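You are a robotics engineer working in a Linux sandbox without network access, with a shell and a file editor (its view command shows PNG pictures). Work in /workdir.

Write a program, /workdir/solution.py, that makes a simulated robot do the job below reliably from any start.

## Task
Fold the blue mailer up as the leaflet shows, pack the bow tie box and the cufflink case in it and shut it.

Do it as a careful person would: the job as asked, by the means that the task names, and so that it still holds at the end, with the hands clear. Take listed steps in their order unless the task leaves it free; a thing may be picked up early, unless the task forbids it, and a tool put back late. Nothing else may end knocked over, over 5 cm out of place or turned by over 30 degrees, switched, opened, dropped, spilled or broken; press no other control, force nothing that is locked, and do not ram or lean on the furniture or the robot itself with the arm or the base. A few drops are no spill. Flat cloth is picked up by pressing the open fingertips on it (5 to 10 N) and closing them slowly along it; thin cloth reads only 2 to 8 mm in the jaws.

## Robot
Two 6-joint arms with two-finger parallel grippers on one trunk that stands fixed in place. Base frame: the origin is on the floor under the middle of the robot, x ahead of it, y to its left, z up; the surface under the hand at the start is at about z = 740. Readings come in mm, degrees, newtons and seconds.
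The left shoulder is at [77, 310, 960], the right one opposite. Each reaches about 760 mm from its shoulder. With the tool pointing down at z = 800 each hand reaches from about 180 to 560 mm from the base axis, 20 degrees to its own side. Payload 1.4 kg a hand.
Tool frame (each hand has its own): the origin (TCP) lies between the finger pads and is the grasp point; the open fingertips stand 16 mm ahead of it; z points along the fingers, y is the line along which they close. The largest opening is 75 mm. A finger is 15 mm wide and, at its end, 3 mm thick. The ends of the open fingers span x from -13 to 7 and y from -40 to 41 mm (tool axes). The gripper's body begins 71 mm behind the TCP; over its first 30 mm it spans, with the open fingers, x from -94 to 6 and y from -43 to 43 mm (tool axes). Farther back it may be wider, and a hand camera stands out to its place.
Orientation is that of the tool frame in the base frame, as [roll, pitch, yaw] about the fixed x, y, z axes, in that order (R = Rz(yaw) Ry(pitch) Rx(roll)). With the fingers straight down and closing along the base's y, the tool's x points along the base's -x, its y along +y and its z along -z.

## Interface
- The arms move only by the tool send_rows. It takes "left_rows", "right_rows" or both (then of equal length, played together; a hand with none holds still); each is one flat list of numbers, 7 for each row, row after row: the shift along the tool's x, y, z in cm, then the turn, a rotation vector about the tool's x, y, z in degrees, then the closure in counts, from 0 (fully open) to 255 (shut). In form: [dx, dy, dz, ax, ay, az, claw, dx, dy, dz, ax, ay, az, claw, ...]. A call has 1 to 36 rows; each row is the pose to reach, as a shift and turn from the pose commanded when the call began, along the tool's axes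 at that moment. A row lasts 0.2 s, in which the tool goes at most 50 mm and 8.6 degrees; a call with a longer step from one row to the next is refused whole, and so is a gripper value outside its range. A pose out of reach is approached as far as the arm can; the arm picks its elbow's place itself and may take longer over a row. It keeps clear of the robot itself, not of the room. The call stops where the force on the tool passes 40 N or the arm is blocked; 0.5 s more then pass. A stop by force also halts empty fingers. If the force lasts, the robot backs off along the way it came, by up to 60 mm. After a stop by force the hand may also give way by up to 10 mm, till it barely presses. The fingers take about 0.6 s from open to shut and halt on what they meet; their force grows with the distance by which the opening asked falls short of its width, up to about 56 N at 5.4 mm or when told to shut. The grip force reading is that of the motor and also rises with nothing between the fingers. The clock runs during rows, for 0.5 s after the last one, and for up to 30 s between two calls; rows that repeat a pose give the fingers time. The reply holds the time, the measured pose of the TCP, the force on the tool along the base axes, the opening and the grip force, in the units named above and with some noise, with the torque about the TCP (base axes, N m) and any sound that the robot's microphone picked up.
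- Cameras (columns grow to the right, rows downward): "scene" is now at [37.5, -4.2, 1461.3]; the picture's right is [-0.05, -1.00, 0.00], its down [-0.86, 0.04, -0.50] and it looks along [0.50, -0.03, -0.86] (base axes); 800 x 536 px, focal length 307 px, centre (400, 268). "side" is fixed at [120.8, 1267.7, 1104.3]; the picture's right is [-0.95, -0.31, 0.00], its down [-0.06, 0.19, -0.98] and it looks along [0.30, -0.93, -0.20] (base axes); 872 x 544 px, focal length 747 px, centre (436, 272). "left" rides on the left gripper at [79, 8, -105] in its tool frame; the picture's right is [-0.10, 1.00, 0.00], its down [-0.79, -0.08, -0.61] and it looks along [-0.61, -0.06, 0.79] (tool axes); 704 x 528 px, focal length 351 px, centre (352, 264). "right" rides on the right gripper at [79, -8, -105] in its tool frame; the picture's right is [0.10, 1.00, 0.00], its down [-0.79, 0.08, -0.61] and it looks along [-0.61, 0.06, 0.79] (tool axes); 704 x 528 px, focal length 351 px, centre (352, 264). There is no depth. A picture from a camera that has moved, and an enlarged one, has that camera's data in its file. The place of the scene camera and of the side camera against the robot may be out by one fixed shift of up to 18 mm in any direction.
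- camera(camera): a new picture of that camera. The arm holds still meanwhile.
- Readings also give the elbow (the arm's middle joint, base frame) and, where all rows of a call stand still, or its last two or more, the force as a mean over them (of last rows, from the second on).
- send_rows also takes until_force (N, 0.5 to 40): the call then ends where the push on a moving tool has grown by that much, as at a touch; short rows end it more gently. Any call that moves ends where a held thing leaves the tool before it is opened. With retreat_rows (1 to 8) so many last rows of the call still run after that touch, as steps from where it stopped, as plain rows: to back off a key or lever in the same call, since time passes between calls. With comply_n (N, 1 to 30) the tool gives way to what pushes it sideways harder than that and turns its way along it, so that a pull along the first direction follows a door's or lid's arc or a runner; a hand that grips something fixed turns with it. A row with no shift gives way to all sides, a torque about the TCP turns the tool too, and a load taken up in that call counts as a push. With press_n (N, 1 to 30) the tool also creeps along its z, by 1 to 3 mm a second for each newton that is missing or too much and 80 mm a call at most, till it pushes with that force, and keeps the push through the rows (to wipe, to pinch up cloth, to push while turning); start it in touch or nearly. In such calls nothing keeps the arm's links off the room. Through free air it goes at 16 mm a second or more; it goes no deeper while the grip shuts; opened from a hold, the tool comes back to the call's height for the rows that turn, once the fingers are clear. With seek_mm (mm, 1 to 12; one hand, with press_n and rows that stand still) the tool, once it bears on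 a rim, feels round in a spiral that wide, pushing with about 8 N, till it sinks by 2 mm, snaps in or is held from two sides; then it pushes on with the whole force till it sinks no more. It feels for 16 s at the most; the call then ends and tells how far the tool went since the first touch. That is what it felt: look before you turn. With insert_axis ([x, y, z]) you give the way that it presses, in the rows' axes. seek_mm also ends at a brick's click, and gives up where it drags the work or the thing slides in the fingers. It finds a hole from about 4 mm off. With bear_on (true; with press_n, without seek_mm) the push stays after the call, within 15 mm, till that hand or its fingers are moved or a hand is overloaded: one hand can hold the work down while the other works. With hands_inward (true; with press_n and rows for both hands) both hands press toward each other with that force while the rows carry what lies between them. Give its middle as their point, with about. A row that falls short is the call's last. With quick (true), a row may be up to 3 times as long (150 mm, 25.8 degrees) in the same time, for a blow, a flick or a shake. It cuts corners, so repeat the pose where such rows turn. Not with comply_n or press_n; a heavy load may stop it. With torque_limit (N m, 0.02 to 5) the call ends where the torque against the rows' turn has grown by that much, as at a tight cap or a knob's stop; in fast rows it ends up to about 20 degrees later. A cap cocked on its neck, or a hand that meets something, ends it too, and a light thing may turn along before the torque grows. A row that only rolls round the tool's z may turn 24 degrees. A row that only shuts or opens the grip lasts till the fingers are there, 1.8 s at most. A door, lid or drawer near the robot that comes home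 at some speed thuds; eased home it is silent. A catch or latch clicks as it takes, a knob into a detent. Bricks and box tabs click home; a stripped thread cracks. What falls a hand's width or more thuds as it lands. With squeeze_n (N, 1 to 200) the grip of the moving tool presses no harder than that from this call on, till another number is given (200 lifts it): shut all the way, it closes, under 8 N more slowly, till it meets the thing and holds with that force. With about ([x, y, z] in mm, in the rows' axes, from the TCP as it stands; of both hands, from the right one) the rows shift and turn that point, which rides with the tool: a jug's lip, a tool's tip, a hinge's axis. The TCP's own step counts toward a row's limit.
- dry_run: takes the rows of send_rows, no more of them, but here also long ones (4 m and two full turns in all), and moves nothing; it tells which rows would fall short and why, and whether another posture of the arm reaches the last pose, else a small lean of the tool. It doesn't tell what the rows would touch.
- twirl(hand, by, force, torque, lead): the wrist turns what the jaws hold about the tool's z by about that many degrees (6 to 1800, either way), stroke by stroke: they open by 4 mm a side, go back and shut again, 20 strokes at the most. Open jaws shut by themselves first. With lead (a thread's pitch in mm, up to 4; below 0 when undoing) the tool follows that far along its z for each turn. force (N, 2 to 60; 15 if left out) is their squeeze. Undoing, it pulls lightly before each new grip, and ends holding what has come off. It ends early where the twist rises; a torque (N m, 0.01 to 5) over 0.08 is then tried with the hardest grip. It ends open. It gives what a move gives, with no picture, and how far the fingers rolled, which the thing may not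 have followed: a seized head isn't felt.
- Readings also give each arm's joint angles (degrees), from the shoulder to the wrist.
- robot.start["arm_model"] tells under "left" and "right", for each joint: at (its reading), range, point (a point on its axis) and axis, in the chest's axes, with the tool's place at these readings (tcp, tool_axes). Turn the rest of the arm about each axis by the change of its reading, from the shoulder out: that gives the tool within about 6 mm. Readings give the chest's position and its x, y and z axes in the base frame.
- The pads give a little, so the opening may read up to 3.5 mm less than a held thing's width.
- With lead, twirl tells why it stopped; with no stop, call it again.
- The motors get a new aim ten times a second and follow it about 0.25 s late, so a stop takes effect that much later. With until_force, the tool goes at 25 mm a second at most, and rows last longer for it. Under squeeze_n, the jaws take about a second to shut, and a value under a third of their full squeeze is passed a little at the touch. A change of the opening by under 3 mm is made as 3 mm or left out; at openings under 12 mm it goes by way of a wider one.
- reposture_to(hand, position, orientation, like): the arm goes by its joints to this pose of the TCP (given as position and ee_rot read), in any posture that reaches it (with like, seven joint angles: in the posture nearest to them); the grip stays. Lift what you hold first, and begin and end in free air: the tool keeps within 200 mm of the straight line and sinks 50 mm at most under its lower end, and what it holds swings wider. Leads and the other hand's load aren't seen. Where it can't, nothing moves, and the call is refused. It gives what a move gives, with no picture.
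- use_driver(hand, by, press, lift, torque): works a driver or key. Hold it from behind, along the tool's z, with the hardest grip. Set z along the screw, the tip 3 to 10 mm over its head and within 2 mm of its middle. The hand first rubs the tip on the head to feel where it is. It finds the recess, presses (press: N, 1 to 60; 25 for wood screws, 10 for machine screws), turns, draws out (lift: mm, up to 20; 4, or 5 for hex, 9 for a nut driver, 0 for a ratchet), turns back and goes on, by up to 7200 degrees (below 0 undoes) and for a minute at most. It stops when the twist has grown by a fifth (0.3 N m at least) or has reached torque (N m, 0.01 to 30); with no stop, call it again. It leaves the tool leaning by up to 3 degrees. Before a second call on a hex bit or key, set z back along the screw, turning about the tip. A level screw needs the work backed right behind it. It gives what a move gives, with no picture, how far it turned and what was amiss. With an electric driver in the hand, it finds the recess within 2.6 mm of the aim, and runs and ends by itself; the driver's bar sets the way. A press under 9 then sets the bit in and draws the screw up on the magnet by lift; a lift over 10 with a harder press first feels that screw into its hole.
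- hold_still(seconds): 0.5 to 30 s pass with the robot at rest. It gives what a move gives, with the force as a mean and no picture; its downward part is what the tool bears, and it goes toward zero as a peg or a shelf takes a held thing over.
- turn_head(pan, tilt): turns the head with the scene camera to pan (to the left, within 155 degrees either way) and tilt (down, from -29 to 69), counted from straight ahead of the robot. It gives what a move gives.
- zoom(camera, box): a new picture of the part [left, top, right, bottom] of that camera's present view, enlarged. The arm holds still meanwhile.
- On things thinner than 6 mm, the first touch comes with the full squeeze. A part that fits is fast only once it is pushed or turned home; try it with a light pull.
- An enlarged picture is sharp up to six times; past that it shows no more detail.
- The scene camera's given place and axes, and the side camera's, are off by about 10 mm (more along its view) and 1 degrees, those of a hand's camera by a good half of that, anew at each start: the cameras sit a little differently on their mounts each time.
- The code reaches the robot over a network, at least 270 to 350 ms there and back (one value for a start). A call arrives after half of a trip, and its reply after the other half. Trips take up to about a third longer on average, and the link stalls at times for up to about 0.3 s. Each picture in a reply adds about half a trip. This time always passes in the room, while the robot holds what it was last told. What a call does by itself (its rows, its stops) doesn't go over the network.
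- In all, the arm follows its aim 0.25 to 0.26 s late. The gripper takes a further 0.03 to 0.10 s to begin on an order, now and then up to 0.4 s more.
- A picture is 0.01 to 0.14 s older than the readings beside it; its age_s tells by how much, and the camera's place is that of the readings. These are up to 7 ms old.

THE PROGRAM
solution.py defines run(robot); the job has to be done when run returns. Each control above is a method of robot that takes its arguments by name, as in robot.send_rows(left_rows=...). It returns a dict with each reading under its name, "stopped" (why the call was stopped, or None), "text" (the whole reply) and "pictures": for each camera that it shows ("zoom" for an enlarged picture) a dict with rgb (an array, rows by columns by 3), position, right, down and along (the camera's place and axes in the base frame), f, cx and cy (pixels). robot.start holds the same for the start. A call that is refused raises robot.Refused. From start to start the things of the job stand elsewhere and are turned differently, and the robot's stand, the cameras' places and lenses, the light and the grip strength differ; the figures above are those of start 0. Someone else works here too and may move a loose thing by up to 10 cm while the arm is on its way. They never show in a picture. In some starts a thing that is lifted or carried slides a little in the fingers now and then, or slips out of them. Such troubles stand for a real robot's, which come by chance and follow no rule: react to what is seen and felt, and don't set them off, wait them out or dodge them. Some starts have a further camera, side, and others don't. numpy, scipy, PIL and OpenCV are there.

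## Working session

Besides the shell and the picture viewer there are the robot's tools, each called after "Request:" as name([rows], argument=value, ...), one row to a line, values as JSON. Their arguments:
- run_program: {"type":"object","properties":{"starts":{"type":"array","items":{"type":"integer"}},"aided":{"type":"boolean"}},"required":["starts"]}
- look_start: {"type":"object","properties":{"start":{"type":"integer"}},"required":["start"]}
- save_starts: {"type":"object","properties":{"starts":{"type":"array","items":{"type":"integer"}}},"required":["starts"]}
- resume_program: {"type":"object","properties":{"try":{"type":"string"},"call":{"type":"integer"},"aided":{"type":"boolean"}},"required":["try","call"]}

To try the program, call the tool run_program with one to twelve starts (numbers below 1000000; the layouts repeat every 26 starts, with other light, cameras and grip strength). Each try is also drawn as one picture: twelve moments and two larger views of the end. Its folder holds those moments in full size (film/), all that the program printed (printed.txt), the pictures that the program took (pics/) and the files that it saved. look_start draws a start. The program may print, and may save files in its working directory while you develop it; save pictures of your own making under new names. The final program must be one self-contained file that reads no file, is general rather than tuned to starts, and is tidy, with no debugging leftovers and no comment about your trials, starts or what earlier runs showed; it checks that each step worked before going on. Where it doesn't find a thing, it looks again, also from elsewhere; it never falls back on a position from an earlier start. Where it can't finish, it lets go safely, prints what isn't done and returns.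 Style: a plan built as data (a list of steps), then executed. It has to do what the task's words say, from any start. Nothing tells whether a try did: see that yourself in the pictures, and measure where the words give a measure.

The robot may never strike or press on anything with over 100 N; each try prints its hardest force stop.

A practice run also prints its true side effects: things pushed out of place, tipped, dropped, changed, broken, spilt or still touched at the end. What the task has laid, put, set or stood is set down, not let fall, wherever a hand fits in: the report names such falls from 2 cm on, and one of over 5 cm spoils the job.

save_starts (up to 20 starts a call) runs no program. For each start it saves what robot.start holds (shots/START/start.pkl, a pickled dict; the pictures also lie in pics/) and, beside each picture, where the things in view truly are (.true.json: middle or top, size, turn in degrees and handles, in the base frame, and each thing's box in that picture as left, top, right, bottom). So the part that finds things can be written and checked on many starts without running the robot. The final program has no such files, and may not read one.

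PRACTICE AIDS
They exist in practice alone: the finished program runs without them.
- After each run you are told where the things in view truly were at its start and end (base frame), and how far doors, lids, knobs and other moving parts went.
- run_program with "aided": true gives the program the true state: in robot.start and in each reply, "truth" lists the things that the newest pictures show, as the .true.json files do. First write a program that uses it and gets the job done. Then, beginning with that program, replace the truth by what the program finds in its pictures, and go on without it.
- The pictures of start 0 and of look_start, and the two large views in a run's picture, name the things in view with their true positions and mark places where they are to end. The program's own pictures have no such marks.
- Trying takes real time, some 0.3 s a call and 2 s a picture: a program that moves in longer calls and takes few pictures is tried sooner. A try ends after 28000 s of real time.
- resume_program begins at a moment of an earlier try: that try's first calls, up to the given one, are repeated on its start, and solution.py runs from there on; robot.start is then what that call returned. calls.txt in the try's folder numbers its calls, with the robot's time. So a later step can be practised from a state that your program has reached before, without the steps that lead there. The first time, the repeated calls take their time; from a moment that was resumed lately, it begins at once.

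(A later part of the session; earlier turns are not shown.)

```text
truly, at the start (base frame, mm): blue mailer middle [365.0, -35.0, 741.0], turned -70.0 degrees; bow tie box middle [516.0, 264.0, 749.0], turned -38.0 degrees; blue mailer inside top [369.0, -33.0, 743.0], turned -70.0 degrees; cufflink case middle [335.0, -439.0, 751.0], turned -107.0 degrees; blue mailer right front ear middle [321.0, -180.0, 741.0], turned to -0.0 degrees (shut 90.0, open 0.0); blue mailer right wall top middle [423.0, -193.0, 741.0], turned to 0.0 degrees (shut 90.0, open 0.0); blue mailer right outer wall middle [410.0, -159.0, 741.0], turned to -0.0 degrees (shut 90.0, open 0.0); blue mailer right inner wall middle [435.0, -227.0, 741.0], turned to 0.0 degrees (shut 90.0, open 0.0); blue mailer front wall middle [278.0, -66.0, 741.0], turned to 0.0 degrees (shut 90.0, open 0.0); blue mailer right back ear middle [492.0, -117.0, 741.0], turned to 0.0 degrees (shut 90.0, open 0.0); blue mailer back wall middle [452.0, -3.0, 741.0], turned to -0.0 degrees (shut 90.0, open 0.0); blue mailer left front ear middle [238.0, 48.0, 741.0], turned to -0.0 degrees (shut 90.0, open 0.0); blue mailer right lid wing middle [576.0, -77.0, 741.0], turned to 0.0 degrees (shut 90.0, open 0.0); blue mailer left outer wall middle [320.0, 90.0, 741.0], turned to -0.0 degrees (shut 90.0, open 0.0); blue mailer lid middle [538.0, 28.0, 741.0], turned to -0.0 degrees (shut 90.0, open 0.0); blue mailer left inner wall middle [295.0, 158.0, 741.0], turned to 0.0 degrees (shut 90.0, open 0.0)
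truly, at the end (base frame, mm): blue mailer middle [434.0, 7.0, 741.0], turned -88.0 degrees; bow tie box middle [465.0, 16.0, 752.0], turned 92.0 degrees; blue mailer inside top [438.0, 7.0, 743.0], turned -88.0 degrees; cufflink case middle [416.0, -6.0, 754.0], turned -89.0 degrees; blue mailer left wall top middle [430.0, 102.0, 809.0], turned to 81.2 degrees (shut 90.0, open 0.0); blue mailer left front ear middle [398.0, 101.0, 774.0], turned to 89.5 degrees (shut 90.0, open 0.0); blue mailer right front ear middle [405.0, -89.0, 774.0], turned to 89.5 degrees (shut 90.0, open 0.0); blue mailer right wall top middle [438.0, -88.0, 809.0], turned to 81.4 degrees (shut 90.0, open 0.0); blue mailer left outer wall middle [430.0, 105.0, 775.0], turned to 89.7 degrees (shut 90.0, open 0.0)
truly, parts that move: blue mailer right front ear turns from 90 (shut) to 0 (open) degrees: -0 at the start, -8.7 to 161.7 on the way, 89.5 at the end; blue mailer right wall top turns from 90 (shut) to 0 (open) degrees: 0 at the start, 0 to 98.8 on the way, 81.4 at the end; blue mailer right outer wall turns from 90 (shut) to 0 (open) degrees: -0 at the start, -0 to 90.4 on the way, 89.6 at the end; blue mailer right inner wall turns from 90 (shut) to 0 (open) degrees: 0 at the start, 0 to 102 on the way, 98 at the end; blue mailer front wall turns from 90 (shut) to 0 (open) degrees: 0 at the start, 0 to 140.5 on the way, 89.4 at the end; blue mailer right back ear turns from 90 (shut) to 0 (open) degrees: 0 at the start, -55 to 148.7 on the way, 89.5 at the end; blue mailer back wall turns from 90 (shut) to 0 (open) degrees: -0 at the start, -0 to 153.9 on the way, 91 at the end; blue mailer left front ear turns from 90 (shut) to 0 (open) degrees: -0 at the start, -8.7 to 162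 on the way, 89.5 at the end
The mailer is folded, packed and shut.

start 123: the program ran to its end; ended at 630 s after 266 calls; force stops 3, the hardest at 43 N; side effects: none; picture: runs/071_start123/film.png
truly, at the start (base frame, mm): blue mailer middle [511.0, 108.0, 741.0], turned 140.0 degrees; bow tie box middle [606.0, 332.0, 749.0], turned 113.0 degrees; blue mailer inside top [509.0, 105.0, 743.0], turned 140.0 degrees; cufflink case middle [457.0, -252.0, 751.0], turned -84.0 degrees; blue mailer tuck flap middle [339.0, -100.0, 741.0], turned to -0.0 degrees (shut 90.0, open 0.0); blue mailer right lid wing middle [308.0, 38.0, 741.0], turned to 0.0 degrees (shut 90.0, open 0.0); blue mailer lid middle [395.0, -33.0, 741.0], turned to -0.0 degrees (shut 90.0, open 0.0); blue mailer right back ear middle [360.0, 115.0, 741.0], turned to 0.0 degrees (shut 90.0, open 0.0); blue mailer back wall middle [452.0, 37.0, 741.0], turned to -0.0 degrees (shut 90.0, open 0.0); blue mailer left lid wing middle [481.0, -105.0, 741.0], turned to 0.0 degrees (shut 90.0, open 0.0); blue mailer left back ear middle [547.0, -39.0, 741.0], turned to 0.0 degrees (shut 90.0, open 0.0); blue mailer right outer wall middle [410.0, 192.0, 741.0], turned to -0.0 degrees (shut 90.0, open 0.0); blue mailer right wall top middle [381.0, 216.0, 741.0], turned to 0.0 degrees (shut 90.0, open 0.0); blue mailer right inner wall middle [353.0, 239.0, 741.0], turned to 0.0 degrees (shut 90.0, open 0.0); blue mailer left outer wall middle [613.0, 24.0, 741.0], turned to -0.0 degrees (shut 90.0, open 0.0); blue mailer right front ear middle [476.0, 256.0, 741.0], turned to -0.0 degrees (shut 90.0, open 0.0)
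truly, at the end (base frame, mm): blue mailer middle [455.0, 0.0, 741.0], turned -94.0 degrees; bow tie box middle [377.0, 473.0, 749.0], turned -90.0 degrees; blue mailer inside top [459.0, 0.0, 743.0], turned -94.0 degrees; cufflink case middle [389.0, -459.0, 751.0], turned -89.0 degrees; blue mailer right inner wall middle [441.0, -204.0, 742.0], turned to -0.0 degrees (shut 90.0, open 0.0); blue mailer right wall top middle [444.0, -168.0, 742.0], turned to 0.0 degrees (shut 90.0, open 0.0); blue mailer right outer wall middle [446.0, -131.0, 742.0], turned to 0.3 degrees (shut 90.0, open 0.0); blue mailer right lid wing middle [518.0, -116.0, 866.0], turned to 0.4 degrees (shut 90.0, open 0.0); blue mailer right front ear middle [415.0, -89.0, 775.0], turned to 96.5 degrees (shut 90.0, open 0.0)
truly, parts that move: blue mailer tuck flap turns from 90 (shut) to 0 (open) degrees: -0 at the start, -0 to 18.9 on the way, 16.7 at the end; blue mailer right lid wing turns from 90 (shut) to 0 (open) degrees: 0 at the start, 0 to 0.4 on the way, 0.4 at the end; blue mailer lid turns from 90 (shut) to 0 (open) degrees: -0 at the start, -11.6 to 1.2 on the way, 0.6 at the end; blue mailer right back ear turns from 90 (shut) to 0 (open) degrees: 0 at the start, -34.5 to 150 on the way, 89.4 at the end; blue mailer back wall turns from 90 (shut) to 0 (open) degrees: -0 at the start, -0 to 148.5 on the way, 84.4 at the end; blue mailer left lid wing turns from 90 (shut) to 0 (open) degrees: 0 at the start, -0.1 to 0.1 on the way, 0 at the end; blue mailer left back ear turns from 90 (shut) to 0 (open) degrees: 0 at the start, -34.5 to 147.9 on the way, 89.5 at the end; blue mailer right outer wall turns from 90 (shut) to 0 (open) degrees: -0 at the start, -0.1 to 4.4 on the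 way, 0.3 at the end
click the left tabs home: a move was stopped in row 7 (left hand): the force on the tool passed its limit at 42 N (the readings are from after the stop); the commanded pose is now the measured one
click the left tabs home: a move was stopped in row 8 (left hand): the force on the tool passed its limit at 43 N (the readings are from after the stop); the commanded pose is now the measured one
click the left tabs home: a move was stopped in row 9 (left hand): the force on the tool passed its limit at 43 N (the readings are from after the stop); the commanded pose is now the measured one
Not done: click the left tabs home; roll the right side wall in; click the right tabs home; pack the bow tie box; pack the cufflink case; fold the wings into the box; fold the tuck flap; shut the lid

start 124: the program ran to its end; ended at 770 s after 307 calls; force stops 0; side effects: none; picture: runs/071_start124/film.png
truly, at the start (base frame, mm): blue mailer middle [404.0, 44.0, 741.0], turned -89.0 degrees; bow tie box middle [325.0, 457.0, 749.0], turned 139.0 degrees; blue mailer inside top [408.0, 44.0, 743.0], turned -89.0 degrees; cufflink case middle [346.0, -343.0, 751.0], turned 76.0 degrees; blue mailer left inner wall middle [401.0, 249.0, 741.0], turned to 0.0 degrees (shut 90.0, open 0.0); blue mailer right inner wall middle [407.0, -161.0, 741.0], turned to 0.0 degrees (shut 90.0, open 0.0); blue mailer left wall top middle [401.0, 213.0, 741.0], turned to 0.0 degrees (shut 90.0, open 0.0); blue mailer right wall top middle [407.0, -125.0, 741.0], turned to 0.0 degrees (shut 90.0, open 0.0); blue mailer left front ear middle [311.0, 164.0, 741.0], turned to -0.0 degrees (shut 90.0, open 0.0); blue mailer left outer wall middle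 [402.0, 176.0, 741.0], turned to -0.0 degrees (shut 90.0, open 0.0); blue mailer right outer wall middle [406.0, -88.0, 741.0], turned to -0.0 degrees (shut 90.0, open 0.0)
truly, at the end (base frame, mm): blue mailer middle [442.0, 2.0, 741.0], turned -87.0 degrees; bow tie box middle [473.0, 8.0, 752.0], turned -87.0 degrees; blue mailer inside top [446.0, 2.0, 743.0], turned -87.0 degrees; cufflink case middle [423.0, -13.0, 754.0], turned 93.0 degrees; blue mailer left wall top middle [437.0, 97.0, 809.0], turned to 80.7 degrees (shut 90.0, open 0.0); blue mailer left front ear middle [404.0, 95.0, 774.0], turned to 89.5 degrees (shut 90.0, open 0.0); blue mailer right front ear middle [414.0, -95.0, 774.0], turned to 89.5 degrees (shut 90.0, open 0.0); blue mailer right wall top middle [447.0, -93.0, 809.0], turned to 82.8 degrees (shut 90.0, open 0.0); blue mailer left outer wall middle [437.0, 100.0, 775.0], turned to 89.7 degrees (shut 90.0, open 0.0)
truly, parts that move: blue mailer left inner wall turns from 90 (shut) to 0 (open) degrees: 0 at the start, 0 to 109.8 on the way, 98.6 at the end; blue mailer right inner wall turns from 90 (shut) to 0 (open) degrees: 0 at the start, 0 to 99.4 on the way, 96.5 at the end; blue mailer left wall top turns from 90 (shut) to 0 (open) degrees: 0 at the start, -0.1 to 97.9 on the way, 80.7 at the end; blue mailer right wall top turns from 90 (shut) to 0 (open) degrees: 0 at the start, 0 to 98.4 on the way, 82.8 at the end; blue mailer left front ear turns from 90 (shut) to 0 (open) degrees: -0 at the start, -8.5 to 161.6 on the way, 89.5 at the end; blue mailer left outer wall turns from 90 (shut) to 0 (open) degrees: -0 at the start, -0 to 90.4 on the way, 89.7 at the end; blue mailer right outer wall turns from 90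 (shut) to 0 (open) degrees: -0 at the start, -0 to 90.4 on the way, 89.6 at the end; blue mailer left back ear turns from 90 (shut) to 0 (open) degrees: 0 at the start, -55.9 to 152 on the way, 89.5 at the end
The mailer is folded, packed and shut.

start 125: the program ran to its end; ended at 807 s after 314 calls; force stops 0; side effects: none; picture: runs/071_start125/film.png
truly, at the start (base frame, mm): blue mailer middle [406.0, 62.0, 741.0], turned -25.0 degrees; bow tie box middle [355.0, 410.0, 749.0], turned -63.0 degrees; blue mailer inside top [408.0, 65.0, 743.0], turned -25.0 degrees; cufflink case middle [363.0, -246.0, 751.0], turned 12.0 degrees; blue mailer left back ear middle [335.0, 196.0, 741.0], turned to 0.0 degrees (shut 90.0, open 0.0); blue mailer left front ear middle [258.0, 31.0, 741.0], turned to -0.0 degrees (shut 90.0, open 0.0); blue mailer left lid wing middle [383.0, 276.0, 741.0], turned to 0.0 degrees (shut 90.0, open 0.0); blue mailer front wall middle [367.0, -22.0, 741.0], turned to 0.0 degrees (shut 90.0, open 0.0); blue mailer left outer wall middle [287.0, 118.0, 741.0], turned to -0.0 degrees (shut 90.0, open 0.0); blue mailer left wall top middle [253.0, 134.0, 741.0], turned to -0.0 degrees (shut 90.0, open 0.0); blue mailer left inner wall middle [221.0, 149.0, 741.0], turned to -0.0 degrees (shut 90.0, open 0.0); blue mailer back wall middle [446.0, 146.0, 741.0], turned to -0.0 degrees (shut 90.0, open 0.0); blue mailer lid middle [484.0, 228.0, 741.0], turned to -0.0 degrees (shut 90.0, open 0.0); blue mailer right front ear middle [477.0, -72.0, 741.0], turned to -0.0 degrees (shut 90.0, open 0.0); blue mailer tuck flap middle [521.0, 307.0, 741.0], turned to -0.0 degrees (shut 90.0, open 0.0); blue mailer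 right back ear middle [555.0, 93.0, 741.0], turned to 0.0 degrees (shut 90.0, open 0.0)
truly, at the end (base frame, mm): blue mailer middle [418.0, 1.0, 741.0], turned -85.0 degrees; bow tie box middle [449.0, 11.0, 752.0], turned -85.0 degrees; blue mailer inside top [422.0, 1.0, 743.0], turned -85.0 degrees; cufflink case middle [403.0, -14.0, 754.0], turned 95.0 degrees; blue mailer left wall top middle [409.0, 96.0, 809.0], turned to 81.5 degrees (shut 90.0, open 0.0); blue mailer right front ear middle [394.0, -97.0, 774.0], turned to 89.5 degrees (shut 90.0, open 0.0); blue mailer right wall top middle [427.0, -94.0, 809.0], turned to 81.1 degrees (shut 90.0, open 0.0); blue mailer left front ear middle [376.0, 92.0, 774.0], turned to 89.5 degrees (shut 90.0, open 0.0); blue mailer left outer wall middle [408.0, 99.0, 775.0], turned to 89.6 degrees (shut 90.0, open 0.0); blue mailer right outer wall middle [427.0, -97.0, 775.0], turned to 89.7 degrees (shut 90.0, open 0.0); blue mailer left inner wall middle [409.0, 92.0, 777.0], turned to 97.9 degrees (shut 90.0, open 0.0); blue mailer left lid wing middle [410.0, 88.0, 781.0], turned to 89.1 degrees (shut 90.0, open 0.0); blue mailer right inner wall middle [426.0, -90.0, 777.0], turned to 98.2 degrees (shut 90.0, open 0.0)
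truly, parts that move: blue mailer left back ear turns from 90 (shut) to 0 (open) degrees: 0 at the start, -49.4 to 149.9 on the way, 89.5 at the end; blue mailer left front ear turns from 90 (shut) to 0 (open) degrees: -0 at the start, -7 to 162.2 on the way, 89.5 at the end; blue mailer left lid wing turns from 90 (shut) to 0 (open) degrees: 0 at the start, 0 to 90 on the way, 89.1 at the end; blue mailer front wall turns from 90 (shut) to 0 (open) degrees: 0 at the start, 0 to 139.7 on the way, 89.4 at the end; blue mailer left outer wall turns from 90 (shut) to 0 (open) degrees: -0 at the start, -0 to 90.4 on the way, 89.6 at the end; blue mailer left wall top turns from 90 (shut) to 0 (open) degrees: -0 at the start, -0 to 98.5 on the way, 81.5 at the end; blue mailer left inner wall turns from 90 (shut) to 0 (open) degrees: -0 at the start, -0 to 99.4 on the way, 97.9 at the end; blue mailer back wall turns from 90 (shut) to 0 (open) degrees: -0 at the start, -0 to 152.4 on the way, 91 at the end
The mailer is folded, packed and shut.

start 126: the program ran to its end; ended at 630 s after 262 calls; force stops 3, the hardest at 44 N; side effects: none; picture: runs/071_start126/film.png
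truly, at the start (base frame, mm): blue mailer middle [433.0, -52.0, 741.0], turned -89.0 degrees; bow tie box middle [623.0, 231.0, 749.0], turned 66.0 degrees; blue mailer inside top [437.0, -52.0, 743.0], turned -89.0 degrees; cufflink case middle [551.0, -270.0, 751.0], turned 177.0 degrees; blue mailer right inner wall middle [435.0, -257.0, 741.0], turned to 0.0 degrees (shut 90.0, open 0.0); blue mailer right wall top middle [434.0, -221.0, 741.0], turned to 0.0 degrees (shut 90.0, open 0.0); blue mailer left inner wall middle [431.0, 153.0, 741.0], turned to 0.0 degrees (shut 90.0, open 0.0); blue mailer right front ear middle [343.0, -174.0, 741.0], turned to -0.0 degrees (shut 90.0, open 0.0); blue mailer right outer wall middle [434.0, -184.0, 741.0], turned to -0.0 degrees (shut 90.0, open 0.0); blue mailer left wall top middle [431.0, 117.0, 741.0], turned to 0.0 degrees (shut 90.0, open 0.0)
truly, at the end (base frame, mm): blue mailer middle [458.0, -11.0, 741.0], turned -95.0 degrees; bow tie box middle [382.0, 461.0, 749.0], turned 90.0 degrees; blue mailer inside top [462.0, -12.0, 743.0], turned -95.0 degrees; cufflink case middle [374.0, -470.0, 751.0], turned -121.0 degrees; blue mailer right inner wall middle [439.0, -215.0, 742.0], turned to 0.1 degrees (shut 90.0, open 0.0); blue mailer right wall top middle [443.0, -179.0, 742.0], turned to 0.3 degrees (shut 90.0, open 0.0); blue mailer right outer wall middle [446.0, -143.0, 742.0], turned to 0.2 degrees (shut 90.0, open 0.0); blue mailer right lid wing middle [516.0, -129.0, 866.0], turned to 0.2 degrees (shut 90.0, open 0.0); blue mailer right front ear middle [415.0, -100.0, 775.0], turned to 95.8 degrees (shut 90.0, open 0.0)
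truly, parts that move: blue mailer right inner wall turns from 90 (shut) to 0 (open) degrees: 0 at the start, 0 to 0.1 on the way, 0.1 at the end; blue mailer right wall top turns from 90 (shut) to 0 (open) degrees: 0 at the start, 0 to 0.3 on the way, 0.3 at the end; blue mailer left inner wall turns from 90 (shut) to 0 (open) degrees: 0 at the start, 0 to 109.8 on the way, 107.4 at the end; blue mailer right front ear turns from 90 (shut) to 0 (open) degrees: -0 at the start, -7.4 to 160.5 on the way, 95.8 at the end; blue mailer right outer wall turns from 90 (shut) to 0 (open) degrees: -0 at the start, -0 to 4.1 on the way, 0.2 at the end; blue mailer left wall top turns from 90 (shut) to 0 (open) degrees: 0 at the start, 0 to 98.8 on the way, 69.7 at the end; blue mailer right back ear turns from 90 (shut) to 0 (open) degrees: 0 at the start, -41.5 to 149.7 on the way, 89.2 at the end; blue mailer left outer wall turns from 90 (shut) to 0 (open) degrees: -0 at the start, -0 to 90.4 on the way, 89.7 at the end
click the left tabs home: a move was stopped in row 9 (left hand): the force on the tool passed its limit at 44 N (the readings are from after the stop); the commanded pose is now the measured one
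click the left tabs home: a move was stopped in row 10 (left hand): the force on the tool passed its limit at 42 N (the readings are from after the stop); the commanded pose is now the measured one
click the left tabs home: a move was stopped in row 9 (left hand): the force on the tool passed its limit at 40 N (the readings are from after the stop); the commanded pose is now the measured one
Not done: click the left tabs home; roll the right side wall in; click the right tabs home; pack the bow tie box; pack the cufflink case; fold the wings into the box; fold the tuck flap; shut the lid

start 127: the program ran to its end; ended at 822 s after 329 calls; force stops 0; side effects: none; picture: runs/071_start127/film.png
truly, at the start (base frame, mm): blue mailer middle [512.0, 134.0, 741.0], turned -164.0 degrees; bow tie box middle [355.0, 379.0, 749.0], turned -103.0 degrees; blue mailer inside top [513.0, 130.0, 743.0], turned -164.0 degrees; cufflink case middle [420.0, -297.0, 751.0], turned 97.0 degrees; blue mailer right front ear middle [370.0, 189.0, 741.0], turned to -0.0 degrees (shut 90.0, open 0.0); blue mailer right wall top middle [349.0, 88.0, 741.0], turned to 0.0 degrees (shut 90.0, open 0.0); blue mailer right outer wall middle [385.0, 98.0, 741.0], turned to -0.0 degrees (shut 90.0, open 0.0); blue mailer right inner wall middle [314.0, 79.0, 741.0], turned to 0.0 degrees (shut 90.0, open 0.0); blue mailer front wall middle [487.0, 223.0, 741.0], turned to 0.0 degrees (shut 90.0, open 0.0); blue mailer right back ear middle [420.0, 14.0, 741.0], turned to 0.0 degrees (shut 90.0, open 0.0); blue mailer left front ear middle [604.0, 255.0, 741.0], turned to -0.0 degrees (shut 90.0, open 0.0); blue mailer back wall middle [537.0, 45.0, 741.0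], turned to -0.0 degrees (shut 90.0, open 0.0); blue mailer left outer wall middle [639.0, 170.0, 741.0], turned to -0.0 degrees (shut 90.0, open 0.0); blue mailer right lid wing middle [454.0, -73.0, 741.0], turned to 0.0 degrees (shut 90.0, open 0.0); blue mailer left wall top middle [674.0, 180.0, 741.0], turned to 0.0 degrees (shut 90.0, open 0.0); blue mailer left back ear middle [653.0, 80.0, 741.0], turned to 0.0 degrees (shut 90.0, open 0.0)
truly, at the end (base frame, mm): blue mailer middle [445.0, 0.0, 741.0], turned -89.0 degrees; bow tie box middle [477.0, 5.0, 752.0], turned -89.0 degrees; blue mailer inside top [449.0, 0.0, 743.0], turned -89.0 degrees; cufflink case middle [426.0, -13.0, 754.0], turned 92.0 degrees; blue mailer left wall top middle [443.0, 95.0, 809.0], turned to 80.9 degrees (shut 90.0, open 0.0); blue mailer left front ear middle [410.0, 94.0, 774.0], turned to 89.5 degrees (shut 90.0, open 0.0); blue mailer left outer wall middle [443.0, 98.0, 775.0], turned to 89.7 degrees (shut 90.0, open 0.0); blue mailer right front ear middle [415.0, -96.0, 774.0], turned to 89.5 degrees (shut 90.0, open 0.0); blue mailer right wall top middle [448.0, -96.0, 809.0], turned to 81.5 degrees (shut 90.0, open 0.0)
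truly, parts that move: blue mailer right front ear turns from 90 (shut) to 0 (open) degrees: -0 at the start, -11.3 to 159.5 on the way, 89.5 at the end; blue mailer right wall top turns from 90 (shut) to 0 (open) degrees: 0 at the start, 0 to 98.8 on the way, 81.5 at the end; blue mailer right outer wall turns from 90 (shut) to 0 (open) degrees: -0 at the start, -0 to 90.4 on the way, 89.6 at the end; blue mailer right inner wall turns from 90 (shut) to 0 (open) degrees: 0 at the start, 0 to 99.5 on the way, 97.8 at the end; blue mailer front wall turns from 90 (shut) to 0 (open) degrees: 0 at the start, 0 to 141.8 on the way, 89.3 at the end; blue mailer right back ear turns from 90 (shut) to 0 (open) degrees: 0 at the start, -57.9 to 154.6 on the way, 89.5 at the end; blue mailer left front ear turns from 90 (shut) to 0 (open) degrees: -0 at the start, -11.3 to 161.4 on the way, 89.5 at the end; blue mailer back wall turns from 90 (shut) to 0 (open) degrees: -0 at the start, -0 to 154.8 on the way, 91.1 at the end
The mailer is folded, packed and shut.
```

```bash
cd /workdir && cp -r src src_071 && cp solution.py solution_071.py && cat src/4_moves.py
```

```text
# ---------------------------------------------------------------- manoeuvres

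UPRIGHT = tool_axes(-Z, -X)
CREEP = 12  # seconds for which a crease is held so that it keeps about 0.6 of its fold
ITEM_SQUEEZE = 12
PINCHES = (9.4, 9.0, 9.8, 8.6)  # openings that bring a rolled side wall's tabs over their slots
Hold = namedtuple('Hold', 'lengthwise leans offset')
Grasp = namedtuple('Grasp', 'goal lookout lean height')
HUB = vec(0, 50, 0)
DRAG_SPOTS = [vec(0, -95, CARD), vec(0, 270, CARD)] + [
    vec(side * u, v, CARD) for side in SIDES
    for u, v in ((120, -90), (135, 0), (205, 0), (120, 90), (112, 190))]


def outward(side):
    """The base direction toward an arm's own side."""
    return -side * Y


def leaning(side, sideways, ahead=0.0, camera=-X):
    """Tool axes pointing down, the hand leaning to its own side and back toward the robot."""
    return tool_axes(-Z - outward(side) * np.tan(np.radians(sideways))
                     + X * np.tan(np.radians(ahead)), camera)


def slanted(out, tilt, camera, lean=0.0):
    """Tool axes pointing down, the hand tilted toward `out` and leaning toward its camera."""
    return tool_axes((-out * sin(tilt) - Z * cos(tilt)) * cos(lean) - camera * sin(lean), camera)


class Workbench:
    """What the robot knows of the table, and the manoeuvres, each built as a list of moves."""

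    def __init__(self, robot):
        self.rig = Rig(robot)
        self.arms = self.rig.arms
        self.mailer, self.edge = None, None

    def at(self, point, hand, finger=None, **how):
        """A goal given in the mailer's frame, for the fingertip on the side `finger` if named."""
        axes = self.mailer.axes
        if finger is not None:
            how['lever'] = hand[:, 1] * np.sign(hand[:, 1] @ finger) * how['opening'] / 2
            point = point - how['lever']
        for key in ('force', 'lever'):
            how[key] = axes @ how.get(key, np.zeros(3))
        return goal(self.mailer.world(point), axes @ hand, **how)

    def on(self, panel, angles, point, hand, **how):
        """A goal given on the flat blank, carried along by a panel at these angles."""
        axes, origin = self.mailer.but(angles).frames()[panel]
        return goal(origin + axes @ point, axes @ hand, **how)

    def spot(self, panel, radius, angles, shift=0.0):
        """A point `radius` from a panel's crease, were the creases at these angles, and the way
        in which folding moves it. Both are in the mailer's frame."""
        axes, origin = self.mailer.but(angles).frames()[panel]
        point = origin + axes @ (PANELS[panel].hinge + radius * PANELS[panel].outward + shift)
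        return self.mailer.local(point), axes[:, 2] @ self.mailer.axes

    def push(self, panel, radius, angles, hand, force=0.0, shift=0.0, step=15, **how):
        """The goal at which a fingertip holds a panel, from its outer face, at these angles."""
        point, way = self.spot(panel, radius, angles, shift)
        return self.at(point - CARD * way, hand, force=force * way, step=step, **how)

    def clicked(self, side):
        """Whether both tabs of a side wall have been heard; the left wall is rolled first."""
        return self.rig.clicks >= 2 * (1 + SIDES.index(side))

    def aside(self, side, **how):
        """Where a hand waits, out of the scene camera's view of the work."""
        how.setdefault('opening', self.arms[side].opening)
        return goal(vec(260, 0, TABLE + 180) + 480 * outward(side), UPRIGHT, step=45, swing=True,
                    **how)

    def drag_path(self, side, tips):
        """The goals of a fingertip that presses on the blank along a track, if the arm can."""
        if min(tip[0] for tip in tips) < max(self.edge + 20, 240):
            return None
        for sideways, ahead, camera in ((22, 15, -X), (15, 32, -X), (22, 5, outward(side) - X / 2),
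                                        (35, 0, outward(side))):
            hand = leaning(side, sideways, ahead, camera)
            path = [goal(b, hand, force=4 * unit(b - a) - 8 * Z, step=15)
                    for a, b in zip(tips[:1] + tips, tips)]
            if self.arms[side].reaches(*path, path[0].but(50 * Z), path[-1].but(50 * Z)):
                return path

    def drag_strokes(self, poses):
        """The ways of sliding the blank through these poses under two fingertips, best first."""
        def each(goals, kind=move, **options):
            return kind({side: goals(path) for side, path in zip(SIDES, pair)}, **options)

        def idle(at, height, step):
            return at.but(height * Z, force=np.zeros(3), step=step)

        def width(paths):
            left, right = (np.array([g.tip for g in path]) for path in paths)
            apart = np.min(left[:, 1] - right[:, 1])
            return min(apart, 250) + np.linalg.norm(left[0] - right[0]) if apart > 150 else 0

        paths = [filter(None, [self.drag_path(side, [pose.world(spot) for pose in poses])
                               for spot in DRAG_SPOTS]) for side in SIDES]
        for pair in sorted(filter(width, itertools.product(*paths)), key=width, reverse=True):
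            yield [each(lambda p: [idle(p[0], 50, 45).but(swing=True), idle(p[0], 10, 30)], hover),
                   each(lambda p: [idle(p[0], 0, 8), *p], firm=True),
                   each(lambda p: p[-1:], firm=True, rest=1),
                   each(lambda p: [idle(p[-1], 0, 8), idle(p[-1], 5, 8), idle(p[-1], 50, 30)])]

    def peel(self, side, panel, length, camera, shift, lean, span=OPEN, squeeze=14, top=44):
        """Bends up a flap that lies flat.

        One fingertip pins the card behind the crease, the other one bears on the flap's edge,
        and the hand rolls over the first. The jaws close only part way, should the edge slip.
        """
        hinge, out = PANELS[panel].hinge + shift + 5 * sin(lean) * Z, PANELS[panel].outward
        pin = hinge + (length - span) * out + CARD / 2 * Z

        def fingers(angle=0.0, gap=0.0, lift=0.0, bearing=1.0, opening=span, step=8, **how):
            edge = hinge + out * (length * cos(angle) + CARD / 2 * sin(angle)) \
                + Z * (length * sin(angle) - CARD / 2 * cos(angle))
            line = edge - pin - lift * Z
            along = unit(out * line[2] - Z * (line @ out)) * cos(lean) - camera * sin(lean)
            return self.at(edge - line / 2 + gap * out, tool_axes(along, camera),
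                           opening=opening, lever=line / 2 * bearing, step=step, **how)

        beside, load = fingers(gap=8, lift=6), -27 * Z - squeeze / 2.5 * out
        rolled = [fingers(angle, bearing=-1.1, opening=span - 25, force=load, step=12)
                  for angle in np.linspace(5, top, 8)]
        let_go = rolled[-1].but(opening=OPEN)
        clear = fingers(top / 2, step=30).but(45 * Z)
        return [
            hover({side: [beside.but(70 * Z, step=45, swing=True), beside.but(12 * Z, step=30)]}),
            move({side: [beside, beside.but(force=-3 * Z),
                         fingers(gap=-1, lift=6, force=-3 * Z - 1.5 * out, step=5),
                         fingers(bearing=-0.5, force=-27 * Z)]}),
            move({side: [fingers(bearing=-0.7, opening=span - 25, force=load)] * 4 + rolled},
                 squeeze_n=squeeze),
            move({side: [let_go, let_go, let_go.but(force=np.zeros(3)), clear]}, squeeze_n=200)]

    def raise_back_wall(self, side, near, lean):
        """Lifts the lid by its tuck flap, then presses the back wall far over and waits."""
        hand = slanted(Y, 50, near, lean)
        holder = self.at(vec(0, -24, CARD), slanted(-Y, 55, near, 7), step=8)

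        def wall(radius, angle, force=0.0, step=15):
            return self.push('back', radius, {'back': angle}, hand, force, step=step)

        under = self.at(vec(0, 289, 4), hand, step=10)
        outside = self.at(vec(0, 321, 6), hand, step=20)
        return [
            hover({-side: [holder.but(90 * Z, step=45, swing=True), holder.but(12 * Z, step=30)],
                   side: [outside.but(55 * Z, step=45, swing=True), outside]}),
            move({-side: [holder, holder.but(force=-22 * Z)]}),
            move({side: [under] + [wall(np.interp(angle, (0, 30), (228, 215)), angle, 1.2, 25)
                                   for angle in range(5, 106, 10)]
                  + [wall(170, 92, 1.5, 20), wall(52, 87, 4, 20)]}),
            move({side: [wall(52, angle, 6 + (angle - 95) / 10, 12)
                         for angle in (95, 110, 125, 135, 145, 155)] + [wall(52, 157, 16, 12)]},
                 wait=1.5 * CREEP),
            move({side: [wall(52, angle) for angle in (140, 120, 100, 70)]
                  + [wall(130, 50, step=30)]}),
            move({-side: [holder, holder.but(20 * Z), holder.back(70, step=30).but(40 * Z)]})]

    def raise_front_wall(self, side, near, lean):
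        """Swings the front wall up by its faces, then presses it far over and waits.

        The other hand stands behind the back wall, so that the mailer cannot slide off.
        """
        def held(angle, tilt, radius=42, step=12, **how):
            point, _ = self.spot('front', radius, {'front': angle})
            return self.at(point, slanted(-Y, tilt, near, lean), step=step, **how)

        def pressed(angle, force):
            return self.push('front', 50, {'front': angle}, slanted(-Y, -12, near, lean), force,
                             opening=22, finger=-Y, step=12)

        stop = self.at(vec(0, 65, 13), slanted(Y, 54, near, lean), step=10)
        back = self.mailer.axes @ Y
        under, taken = held(24, 50, 45, opening=36, step=8), held(38, 50, force=-3 * Z, step=8)
        free = held(85, 5, 50, opening=36)
        return [
            hover({side: [under.but(-35 * back + 50 * Z, step=45, swing=True),
                          under.but(-35 * back + 3 * Z, step=30)],
                   -side: [stop.but(70 * back + 50 * Z, step=45, swing=True),
                           stop.but(20 * back, step=30)]}),
            move({-side: [stop]}),
            move({side: [under, held(30, 50, opening=20, step=8), taken, taken, taken]}),
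            move({side: [held(angle, 90 - angle, force=-8 * Z) for angle in range(45, 106, 10)]}),
            move({side: [pressed(105, 4), pressed(105, 5)]
                  + [pressed(angle, 6 + (angle - 95) / 10) for angle in (115, 125, 135, 145, 152)]},
                 wait=CREEP),
            move({side: [pressed(125, 2), pressed(100, 0), free, free.back(60, step=30)],
                  -side: [stop, stop, stop, stop.but(50 * back + 50 * Z, step=30)]})]

    def wall_grip(self, camera, shift, lean):
        """The goal at which a hand has the upright front wall between its shut fingers."""
        point, _ = self.spot('front', 34, {'front': 87}, shift)
        return self.at(point, slanted(-Y, 3, camera, lean), step=12)

    def take_wall(self, side, grip, press):
        around = grip.but(opening=40)
        return [hover({side: [around.back(40, step=45, swing=True).but(45 * Z),
                              around.back(15, step=30).but(30 * Z)]}),
                move({side: [around, grip.but(opening=14), grip, grip,
                             grip.but(force=-press * Z)]})]

    def leave_wall(self, side, grip):
        around = grip.but(opening=40)
        return [move({side: [grip, around, around, around.back(40, step=30).but(45 * Z)]})]

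    def side_grip(self, side):
        """A grip on the front wall near an arm's own end, with the wrist well clear of the lid."""
        return self.wall_grip(side * X, 50 * side * X, 30)

    def carry_box(self, side, grip, end):
        """Slides the mailer toward a place by its front wall, as far as one grip allows."""
        point, hand = self.mailer.local(grip.tip), self.mailer.axes.T @ grip.axes
        change = vec(end['x'] - self.mailer['x'], end['y'] - self.mailer['y'],
                     wrap(end['yaw'] - self.mailer['yaw']))
        path, reached = [], self.mailer
        for share in np.linspace(0, 1, 13):
            body = self.mailer.but({key: self.mailer[key] + share * step
                                    for key, step in zip(PLACE, change)})
            on = goal(body.world(point), body.axes @ hand, force=-2 * Z, step=20)
            if not self.arms[side].reaches(on, on.back(40).but(45 * Z)):
                break
            path, reached = path + [on], body
        if not path:
            return 0, [], reached
        return (len(path), self.take_wall(side, grip, 2) + [move({side: path})]
                + self.leave_wall(side, path[-1].but(force=np.zeros(3))), reached)

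    def fold_ear(self, side, wall, lean, top=144):
        """Pushes an ear round into the box with a fingertip, low down, and waits."""
        panel, out = (wall + ' ear', side), PANELS[wall].outward
        hand = turn(-20 * side * Z) @ slanted(side * X, 57, -Y, lean)
        upright = 86 if wall == 'front' else self.mailer[wall]

        def pressed(angle, force=0.0, radius=42):
            return self.push(panel, radius, {panel: angle, wall: upright}, hand, force, 78 * out)

        start, away = pressed(self.mailer[panel] - 25, radius=45), self.mailer.axes @ (side * X)
        return [
            hover({side: [start.but(70 * away + 70 * Z, step=45, swing=True),
                          start.but(40 * away + 5 * Z, step=30)]}),
            move({side: [start] + [pressed(angle, 1 + angle / 90)
                                   for angle in np.linspace(self.mailer[panel], top, 10)]},
                 wait=CREEP),
            move({side: [pressed(100), pressed(70),
                         pressed(60, radius=75).but(30 * away + 50 * Z)]})]

    def right_back_wall(self, side, lean):
        """Pushes the back wall, which sinks when jolted, upright by its corner."""
        hand = turn(-12 * side * Z) @ slanted(side * X, 65, -Y, lean)

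        def pressed(angle, force=0.0):
            return self.push('back', 46, {'back': angle}, hand, force, 88 * side * X, step=8)

        start, away = pressed(self.mailer['back'] - 15), self.mailer.axes @ (side * X)
        return [hover({side: [start.but(90 * away + 40 * Z, step=45, swing=True),
                              start.but(35 * away, step=30)]}),
                move({side: [start.but(step=15), pressed(80, 1), pressed(90, 3)]}, rest=3),
                move({side: [pressed(85), pressed(75),
                             pressed(72).but(90 * away + 20 * Z, step=30)]})]

    def roll_side(self, side, grip, lean):
        """Rolls a side wall up over the ears, pinches it and presses its tabs home.

        If it lies flat, the other hand, which holds the front wall, tips the box for a finger to
        get under. If it stands in an arch, the open fingers gather it up.
        """
        out, inner, away = side * X, ('inner', side), self.mailer.axes @ (side * X)
        tipped = grip.turned(self.mailer.world(-98 * out), self.mailer.axes @ (-5 * side * Y),
                             step=8)

        def hand(tilt):
            return slanted(out, tilt, -Y, lean)

        def pressed(outer, top, fold, radius, tilt, opening, force):
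            angles = {('outer', side): outer, ('top', side): top, inner: fold}
            return self.push(inner, radius, angles, hand(tilt), force, -12 * Y, opening=opening,
                             finger=-out)

        def sweep(*stages):
            stages = np.array(stages, float)
            shares = np.arange(1, 3 * len(stages) - 2) / 3
            return [pressed(*(np.interp(share, range(len(stages)), column) for column in stages.T))
                    for share in shares]

        def gathered(distance, tilt, opening):
            return self.at(vec(distance * side, -12, 45), hand(tilt), opening=opening, finger=out,
                           step=15)

        if self.mailer[inner] > 30:
            start = gathered(190, 45, OPEN)
            rolling = [
                hover({side: [start.but(70 * Z, step=45, swing=True), start]}),
                move({side: [gathered(102, 45, OPEN), gathered(101, 30, 66), gathered(101, 15, 58),
                             gathered(102, 0, 50), pressed(90, 88, 68, 58, 0, 44, 3)]}, rest=2)]
        else:
            under = self.at(vec(214 * side, -12, 8.5), hand(50), step=8)
            rolling = [
                hover({side: [under.but(45 * away + 60 * Z, step=45, swing=True),
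                              under.but(45 * away + 2 * Z, step=30)]}),
                move({-side: [grip, tipped]}),
                move({side: [under]}),
                move({-side: [grip, grip.but(force=-15 * Z)]}),
                move({side: sweep((6, 0, 2, 40, 50, 0, 0), (22, 6, 8, 40, 50, 0, 1),
                                  (45, 15, 16, 40, 42, 24, 1.2), (70, 25, 26, 41, 30, 48, 1.5),
                                  (88, 35, 36, 44, 15, 68, 2), (90, 45, 46, 46, 3, 72, 2.5))}),
                move({side: sweep((90, 45, 46, 46, 3, 72, 2.5), (90, 58, 55, 48, 0, 68, 3),
                                  (90, 75, 62, 54, 0, 56, 3), (90, 88, 68, 58, 0, 44, 3))},
                     wait=CREEP / 2)]
        return rolling + self.stroke_side(side, lean, PINCHES[0])[1:]

    def stroke_side(self, side, lean, opening):
        """Closes the fingers lightly on a rolled side wall and strokes its tabs into the slots."""
        away = self.mailer.axes @ (side * X)
        pinch = self.at(vec(95 * side, -12, 23), slanted(side * X, 0, -Y, lean), opening=opening,
                        step=10)
        loose, low = pinch.but(-9 * away, opening=30), pinch.but(-12 * Z, force=-13 * Z, step=1.3)
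        relaxed = pinch.but(-12 * Z, step=3)
        released = relaxed.but(opening=30, step=30)
        return [
            hover({side: [loose.but(130 * Z, step=45, swing=True), loose.but(65 * Z, step=30)]}),
            move({side: [loose, pinch.but(-5 * away, opening=20), pinch.but(opening=15)]}, rest=1),
            move({side: [pinch]}, rest=5),
            move({side: [low]}, rest=4, unless=lambda: self.clicked(side)),
            move({side: [relaxed] + [released] * 4
                  + [released.but(74 * Z), released.but(102 * Z + 40 * away)]})]

    def seat_tabs(self, side, lean):
        """Presses on a rolled side wall from above, over each of its tabs."""
        tops = [self.at(vec(side * 92, v, 71), slanted(-Y, 8, side * X, lean), step=8)
                for v in (-30, 18)]
        return [
            hover({side: [tops[0].but(70 * Z, step=45, swing=True), tops[0].but(12 * Z, step=30)]}),
            *(move({side: [top.but(12 * Z), top, *[top.but(force=-22 * Z)] * 5, top,
                           top.but(12 * Z)]}) for top in tops),
            move({side: [tops[0].but(60 * Z, step=30)]})]

    def wing_grip(self, side, wing, lid, lean=37, **how):
        hand = tool_axes(-Y * cos(lean) - side * X * sin(lean), side * X)
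        return self.on(('wing', side), {('wing', side): wing, 'lid': lid},
                       vec(side * 131, 200, CARD / 2), hand, **{'step': 14, **how})

    def fold_wings(self, end):
        """Twists both wings forward at once and draws the lid down by them, into the box."""
        def both(path, kind=move):
            return kind({side: path(side) for side in SIDES})

        def taken(side, **how):
            return self.wing_grip(side, self.mailer['wing', side], lid, **how)

        lid = self.mailer['lid']
        return [
            both(lambda s: [taken(s, opening=50).back(65, step=45, swing=True),
                            taken(s, opening=50).back(35, step=30)], hover),
            both(lambda s: [taken(s, opening=gap) for gap in (50, 38, 26, 14, 0, 0, 0)]),
            both(lambda s: [self.wing_grip(s, wing, max(lid, 6), step=10)
                            for wing in np.linspace(self.mailer['wing', s], 93, 10)[1:]]),
            both(lambda s: [self.wing_grip(s, 93, angle) for angle in np.linspace(lid, end, 6)[1:]]
                 + [self.wing_grip(s, 89, end)])]

    def lower_lid(self, side, lean, lid, end):
        """One hand leaves its wing and presses the lid further down by the tuck flap."""
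        def pressed(angle, bend=6, force=0.0):
            return self.push('tuck', 22, {'lid': angle, 'tuck': self.mailer['tuck'] + bend},
                             slanted(-Y, 0, side * X, lean), force, step=12)

        land, away = pressed(lid - 2, 0), self.mailer.axes @ (side * X)
        return [move({side: self.leave_wing(side, lid)}),
                hover({side: [land.but(150 * away + 50 * Z, step=45, swing=True),
                              land.but(35 * Z, step=30), land.but(15 * Z, step=30)]}),
                move({side: [land]}),
                move({-side: self.leave_wing(-side, lid)}),
                move({side: [pressed(angle, force=angle / 45)
                             for angle in np.linspace(lid, end, 6)]}, wait=CREEP),
                move({side: [pressed(angle, 0) for angle in np.linspace(end - 8, 28, 5)]
                      + [pressed(28, 0).but(40 * Z, step=30)]})]

    def leave_wing(self, side, lid):
        around = self.wing_grip(side, 89, lid, opening=18)
        return [around, around, around.back(30),
                around.back(30, step=30).but(self.mailer.axes @ (90 * side * X) + 25 * Z)]

    def corner(self, side, lean, lid, tuck, radius, tilt, force, roof=0.0):
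        """The goal at which the nearer fingertip holds the tuck flap at these angles, while
        the other finger lies `roof` above the lid."""
        opening = min((radius * sin(tuck) + 2 + roof) / cos(lid - tilt), OPEN)
        point, _ = self.spot('tuck', radius, {'lid': lid, 'tuck': tuck})
        hinge, _ = self.spot('lid', 0, {})
        at = self.push('tuck', radius, {'lid': lid, 'tuck': tuck},
                       slanted(-Y, tilt, side * X, lean), step=12, opening=opening, finger=-Y)
        return at.but(force=self.mailer.axes @ unit(hinge - point) * force)

    def backstop(self, side, tilt):
        """The goal at which a fingertip stands behind the back wall, and the way there and back."""
        back, away = self.mailer.axes @ Y, self.mailer.axes @ (side * X)
        stop = self.at(vec(0, 66 + 14 * sin(tilt), 56), slanted(-Y, tilt, side * X, 40), step=10)
        way = [stop.but(190 * away - 10 * back + 60 * Z, step=45, swing=True),
               stop.but(130 * away + 18 * back + 30 * Z, step=30), stop.but(18 * back, step=30)]
        return stop, way, way[:0:-1]

    def fold_tuck(self, side, lean, stop_tilt):
        """Folds the tuck flap by pushing its free edge toward the lid's hinge."""
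        def edge(lid, tuck, tilt, force, gap=0.0):
            point, _ = self.spot('tuck', 61, {'lid': lid, 'tuck': tuck})
            hinge, _ = self.spot('lid', 0, {})
            return self.at(point - vec(0, 5 + gap, 17), slanted(-Y, tilt, side * X, lean),
                           force=force * unit(hinge - point), step=10)

        def sweep(start, end):
            stages = np.linspace(start, end, 4)[1:]
            return move({side: [edge(*stage) for stage in stages],
                         -side: [stop.but(force=-0.9 * stage[3] * back) for stage in stages]},
                        firm=True)

        back, away = self.mailer.axes @ Y, self.mailer.axes @ (side * X)
        stop, come, leave = self.backstop(-side, stop_tilt)
        lid, tuck = self.mailer['lid'], self.mailer['tuck']
        stages = [(lid, tuck, -12, 0), (lid, tuck + 8, -12, 6), (lid - 3, 45, -10, 7),
                  (50, 70, -5, 6), (48, 95, 0, 4.5), (46, 115, 8, 4)]
        before = edge(*stages[0], gap=18)
        return [hover({side: [before.but(150 * away + 50 * Z, step=45, swing=True),
                              before.but(40 * Z, step=30), before], -side: come}),
                move({side: [edge(*stages[0], gap=1)], -side: [stop]}, firm=True),
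                *(sweep(a, b) for a, b in zip(stages, stages[1:])),
                move({side: [edge(*stages[-1])], -side: [stop.but(force=-3.6 * back)]}, firm=True,
                     wait=CREEP / 2),
                move({side: [edge(48, 95, 0, 2), edge(48, 70, -5, 0), edge(48, 55, -5, 0, 12),
                             edge(48, 55, -5, 0, 12).but(70 * Z + 60 * away, step=30)],
                      -side: [stop.but(force=-2 * back), stop] + leave})]

    def shut_lid(self, side, lean, stop_tilt):
        """Guides the tuck flap in behind the front wall and presses the lid down."""
        def corner(*stage):
            return self.corner(side, lean, *stage)

        def sweep(start, end):
            stages = np.linspace(start, end, 4)[1:]
            return move({side: [corner(*stage) for stage in stages],
                         -side: [stop.but(force=-0.75 * stage[4] * back) for stage in stages]},
                        firm=True)

        def roof(angle, force):
            return self.push('lid', 98, {'lid': angle}, slanted(-Y, 30, side * X, lean), force,
                             step=10, opening=55, finger=Y)

        back, away = self.mailer.axes @ Y, self.mailer.axes @ (side * X)
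        stop, come, leave = self.backstop(-side, stop_tilt)
        lid, tuck = self.mailer['lid'], self.mailer['tuck']
        stages = [(lid, tuck - 3, 48, 36, 0, 15), (lid, 85, 48, 40, 2.5, 10),
                  (lid, 100, 46, 43, 4, 6), (52, 110, 45, 45, 5, 0), (60, 109, 38, 47, 6, 0),
                  (67, 105, 31, 48, 6, 0), (72, 100, 25, 48, 4, 0)]
        land = corner(*stages[0])
        return [
            hover({side: [land.but(150 * away + 60 * Z - 15 * back, step=45, swing=True),
                          land.but(40 * Z - 15 * back, step=30),
                          land.but(8 * Z - 12 * back, step=30)],
                   -side: come}),
            move({side: [land], -side: [stop]}, firm=True),
            *(sweep(a, b) for a, b in zip(stages, stages[1:])),
            move({side: [roof(72, 3), roof(80, 4), roof(91, 5), roof(91, 8)], -side: [stop]},
                 wait=CREEP),
            move({side: [roof(90, 0), roof(80, 0), roof(60, 0)]}),
            move({side: [roof(60, 0).but(60 * Z, step=30)], -side: leave})]

    def press_lid(self, side, lean):
        """Presses the lid home near its front edge."""
        def pressed(angle, force=0.0):
            return self.push('lid', 100, {'lid': angle}, slanted(-Y, 0, side * X, lean), force,
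                             step=10)

        above = pressed(self.mailer['lid'] - 6)
        return [hover({side: [above.but(70 * Z, step=45, swing=True), above.but(10 * Z, step=30)]}),
                move({side: [above, pressed(85, 3), pressed(89, 5)]}, wait=CREEP),
                move({side: [pressed(85), pressed(70).but(50 * Z, step=30)]})]

    def grasps(self, body, side, hold):
        """The ways of taking an item."""
        to_arm = (shoulder(side) - body.origin) @ body.axes
        for tilt, lean, sign in itertools.product((0, 6, -6, 11, -11), hold.leans, SIDES):
            camera, across = (sign * Y, X) if hold.lengthwise else (sign * X, Y)
            across, height = across * np.sign(across @ to_arm), 4.5 + 25 * abs(sin(tilt))
            tip = (height + self.mailer.floor_under(body.origin)) * Z - hold.offset * camera
            hand, steep = (body.axes @ slanted(across, tilt, camera, angle)
                           for angle in (lean, 0 if hold.lengthwise else lean))
            yield Grasp(goal(body.world(tip), hand, step=10),
                        goal(body.world(78 * Z), steep, OPEN, step=45), lean, height)

    def shoves(self, body, side, item):
        """The ways of pushing an item some way toward a place where its arm can take it."""
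        wanted = unit(vec(400, 0, TABLE) + 330 * outward(side) - body.origin)
        to_arm = unit((shoulder(side) - body.origin) * vec(1, 1, 0))
        for veer, tilt, camera in itertools.product((0, 35, -35, 70, -70), (15, 30, 45, -15, -30),
                                                    (to_arm, outward(side), -outward(side))):
            way = turn(veer * Z) @ wanted
            depth = np.max(footprint(item) @ (way @ body.axes)[:2])
            overhang = max(tilt * (to_arm @ way), tilt / 2, 0)
            behind = goal(body.origin + 10 * Z - (depth + 15 + overhang) * way,
                          slanted(to_arm, tilt, camera), step=12)
            end, off = behind.but(85 * way), behind.but(70 * way)
            if behind.tip[0] > STAND - 15:
                yield [hover({side: [behind.but(70 * Z, step=45, swing=True),
                                     behind.but(25 * Z, step=30)]}),
                       move({side: [behind, end, off, off.but(70 * Z, step=30)]})]

    def pick_up(self, side, grasp, width):
        around = grasp.but(opening=min(width + 20, OPEN))
        return [move({side: [around.but(32 * Z, step=25)]}, firm=True, rest=1),
                move({side: [around]}, firm=True, tolerance=9),
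                move({side: [grasp]}, firm=True, rest=5, squeeze_n=ITEM_SQUEEZE)]

    def set_down(self, side, route, width, slide=0.0):
        """Carries an item along a route, slides it a little, sets it down and draws back."""
        *way, place = route
        up, end = unit(way[-1].tip - place.tip), place.but(slide, step=5)
        around = end.but(opening=min(width + 7, OPEN), step=20)
        return [move({side: way + [place.but(30 * up, step=20)]}, firm=True, rest=1, carrying=True),
                move({side: [place.but(24 * up)]}, firm=True, rest=1, carrying=True),
                move({side: [place.but(11 * up), end.but(5 * up), end.but(force=-2 * Z)]},
                     firm=True, carrying=True),
                move({side: [around] * 3}, firm=True, squeeze_n=200),
                move({side: [around.but(20 * up), around.but(85 * up, step=35)]})]
```

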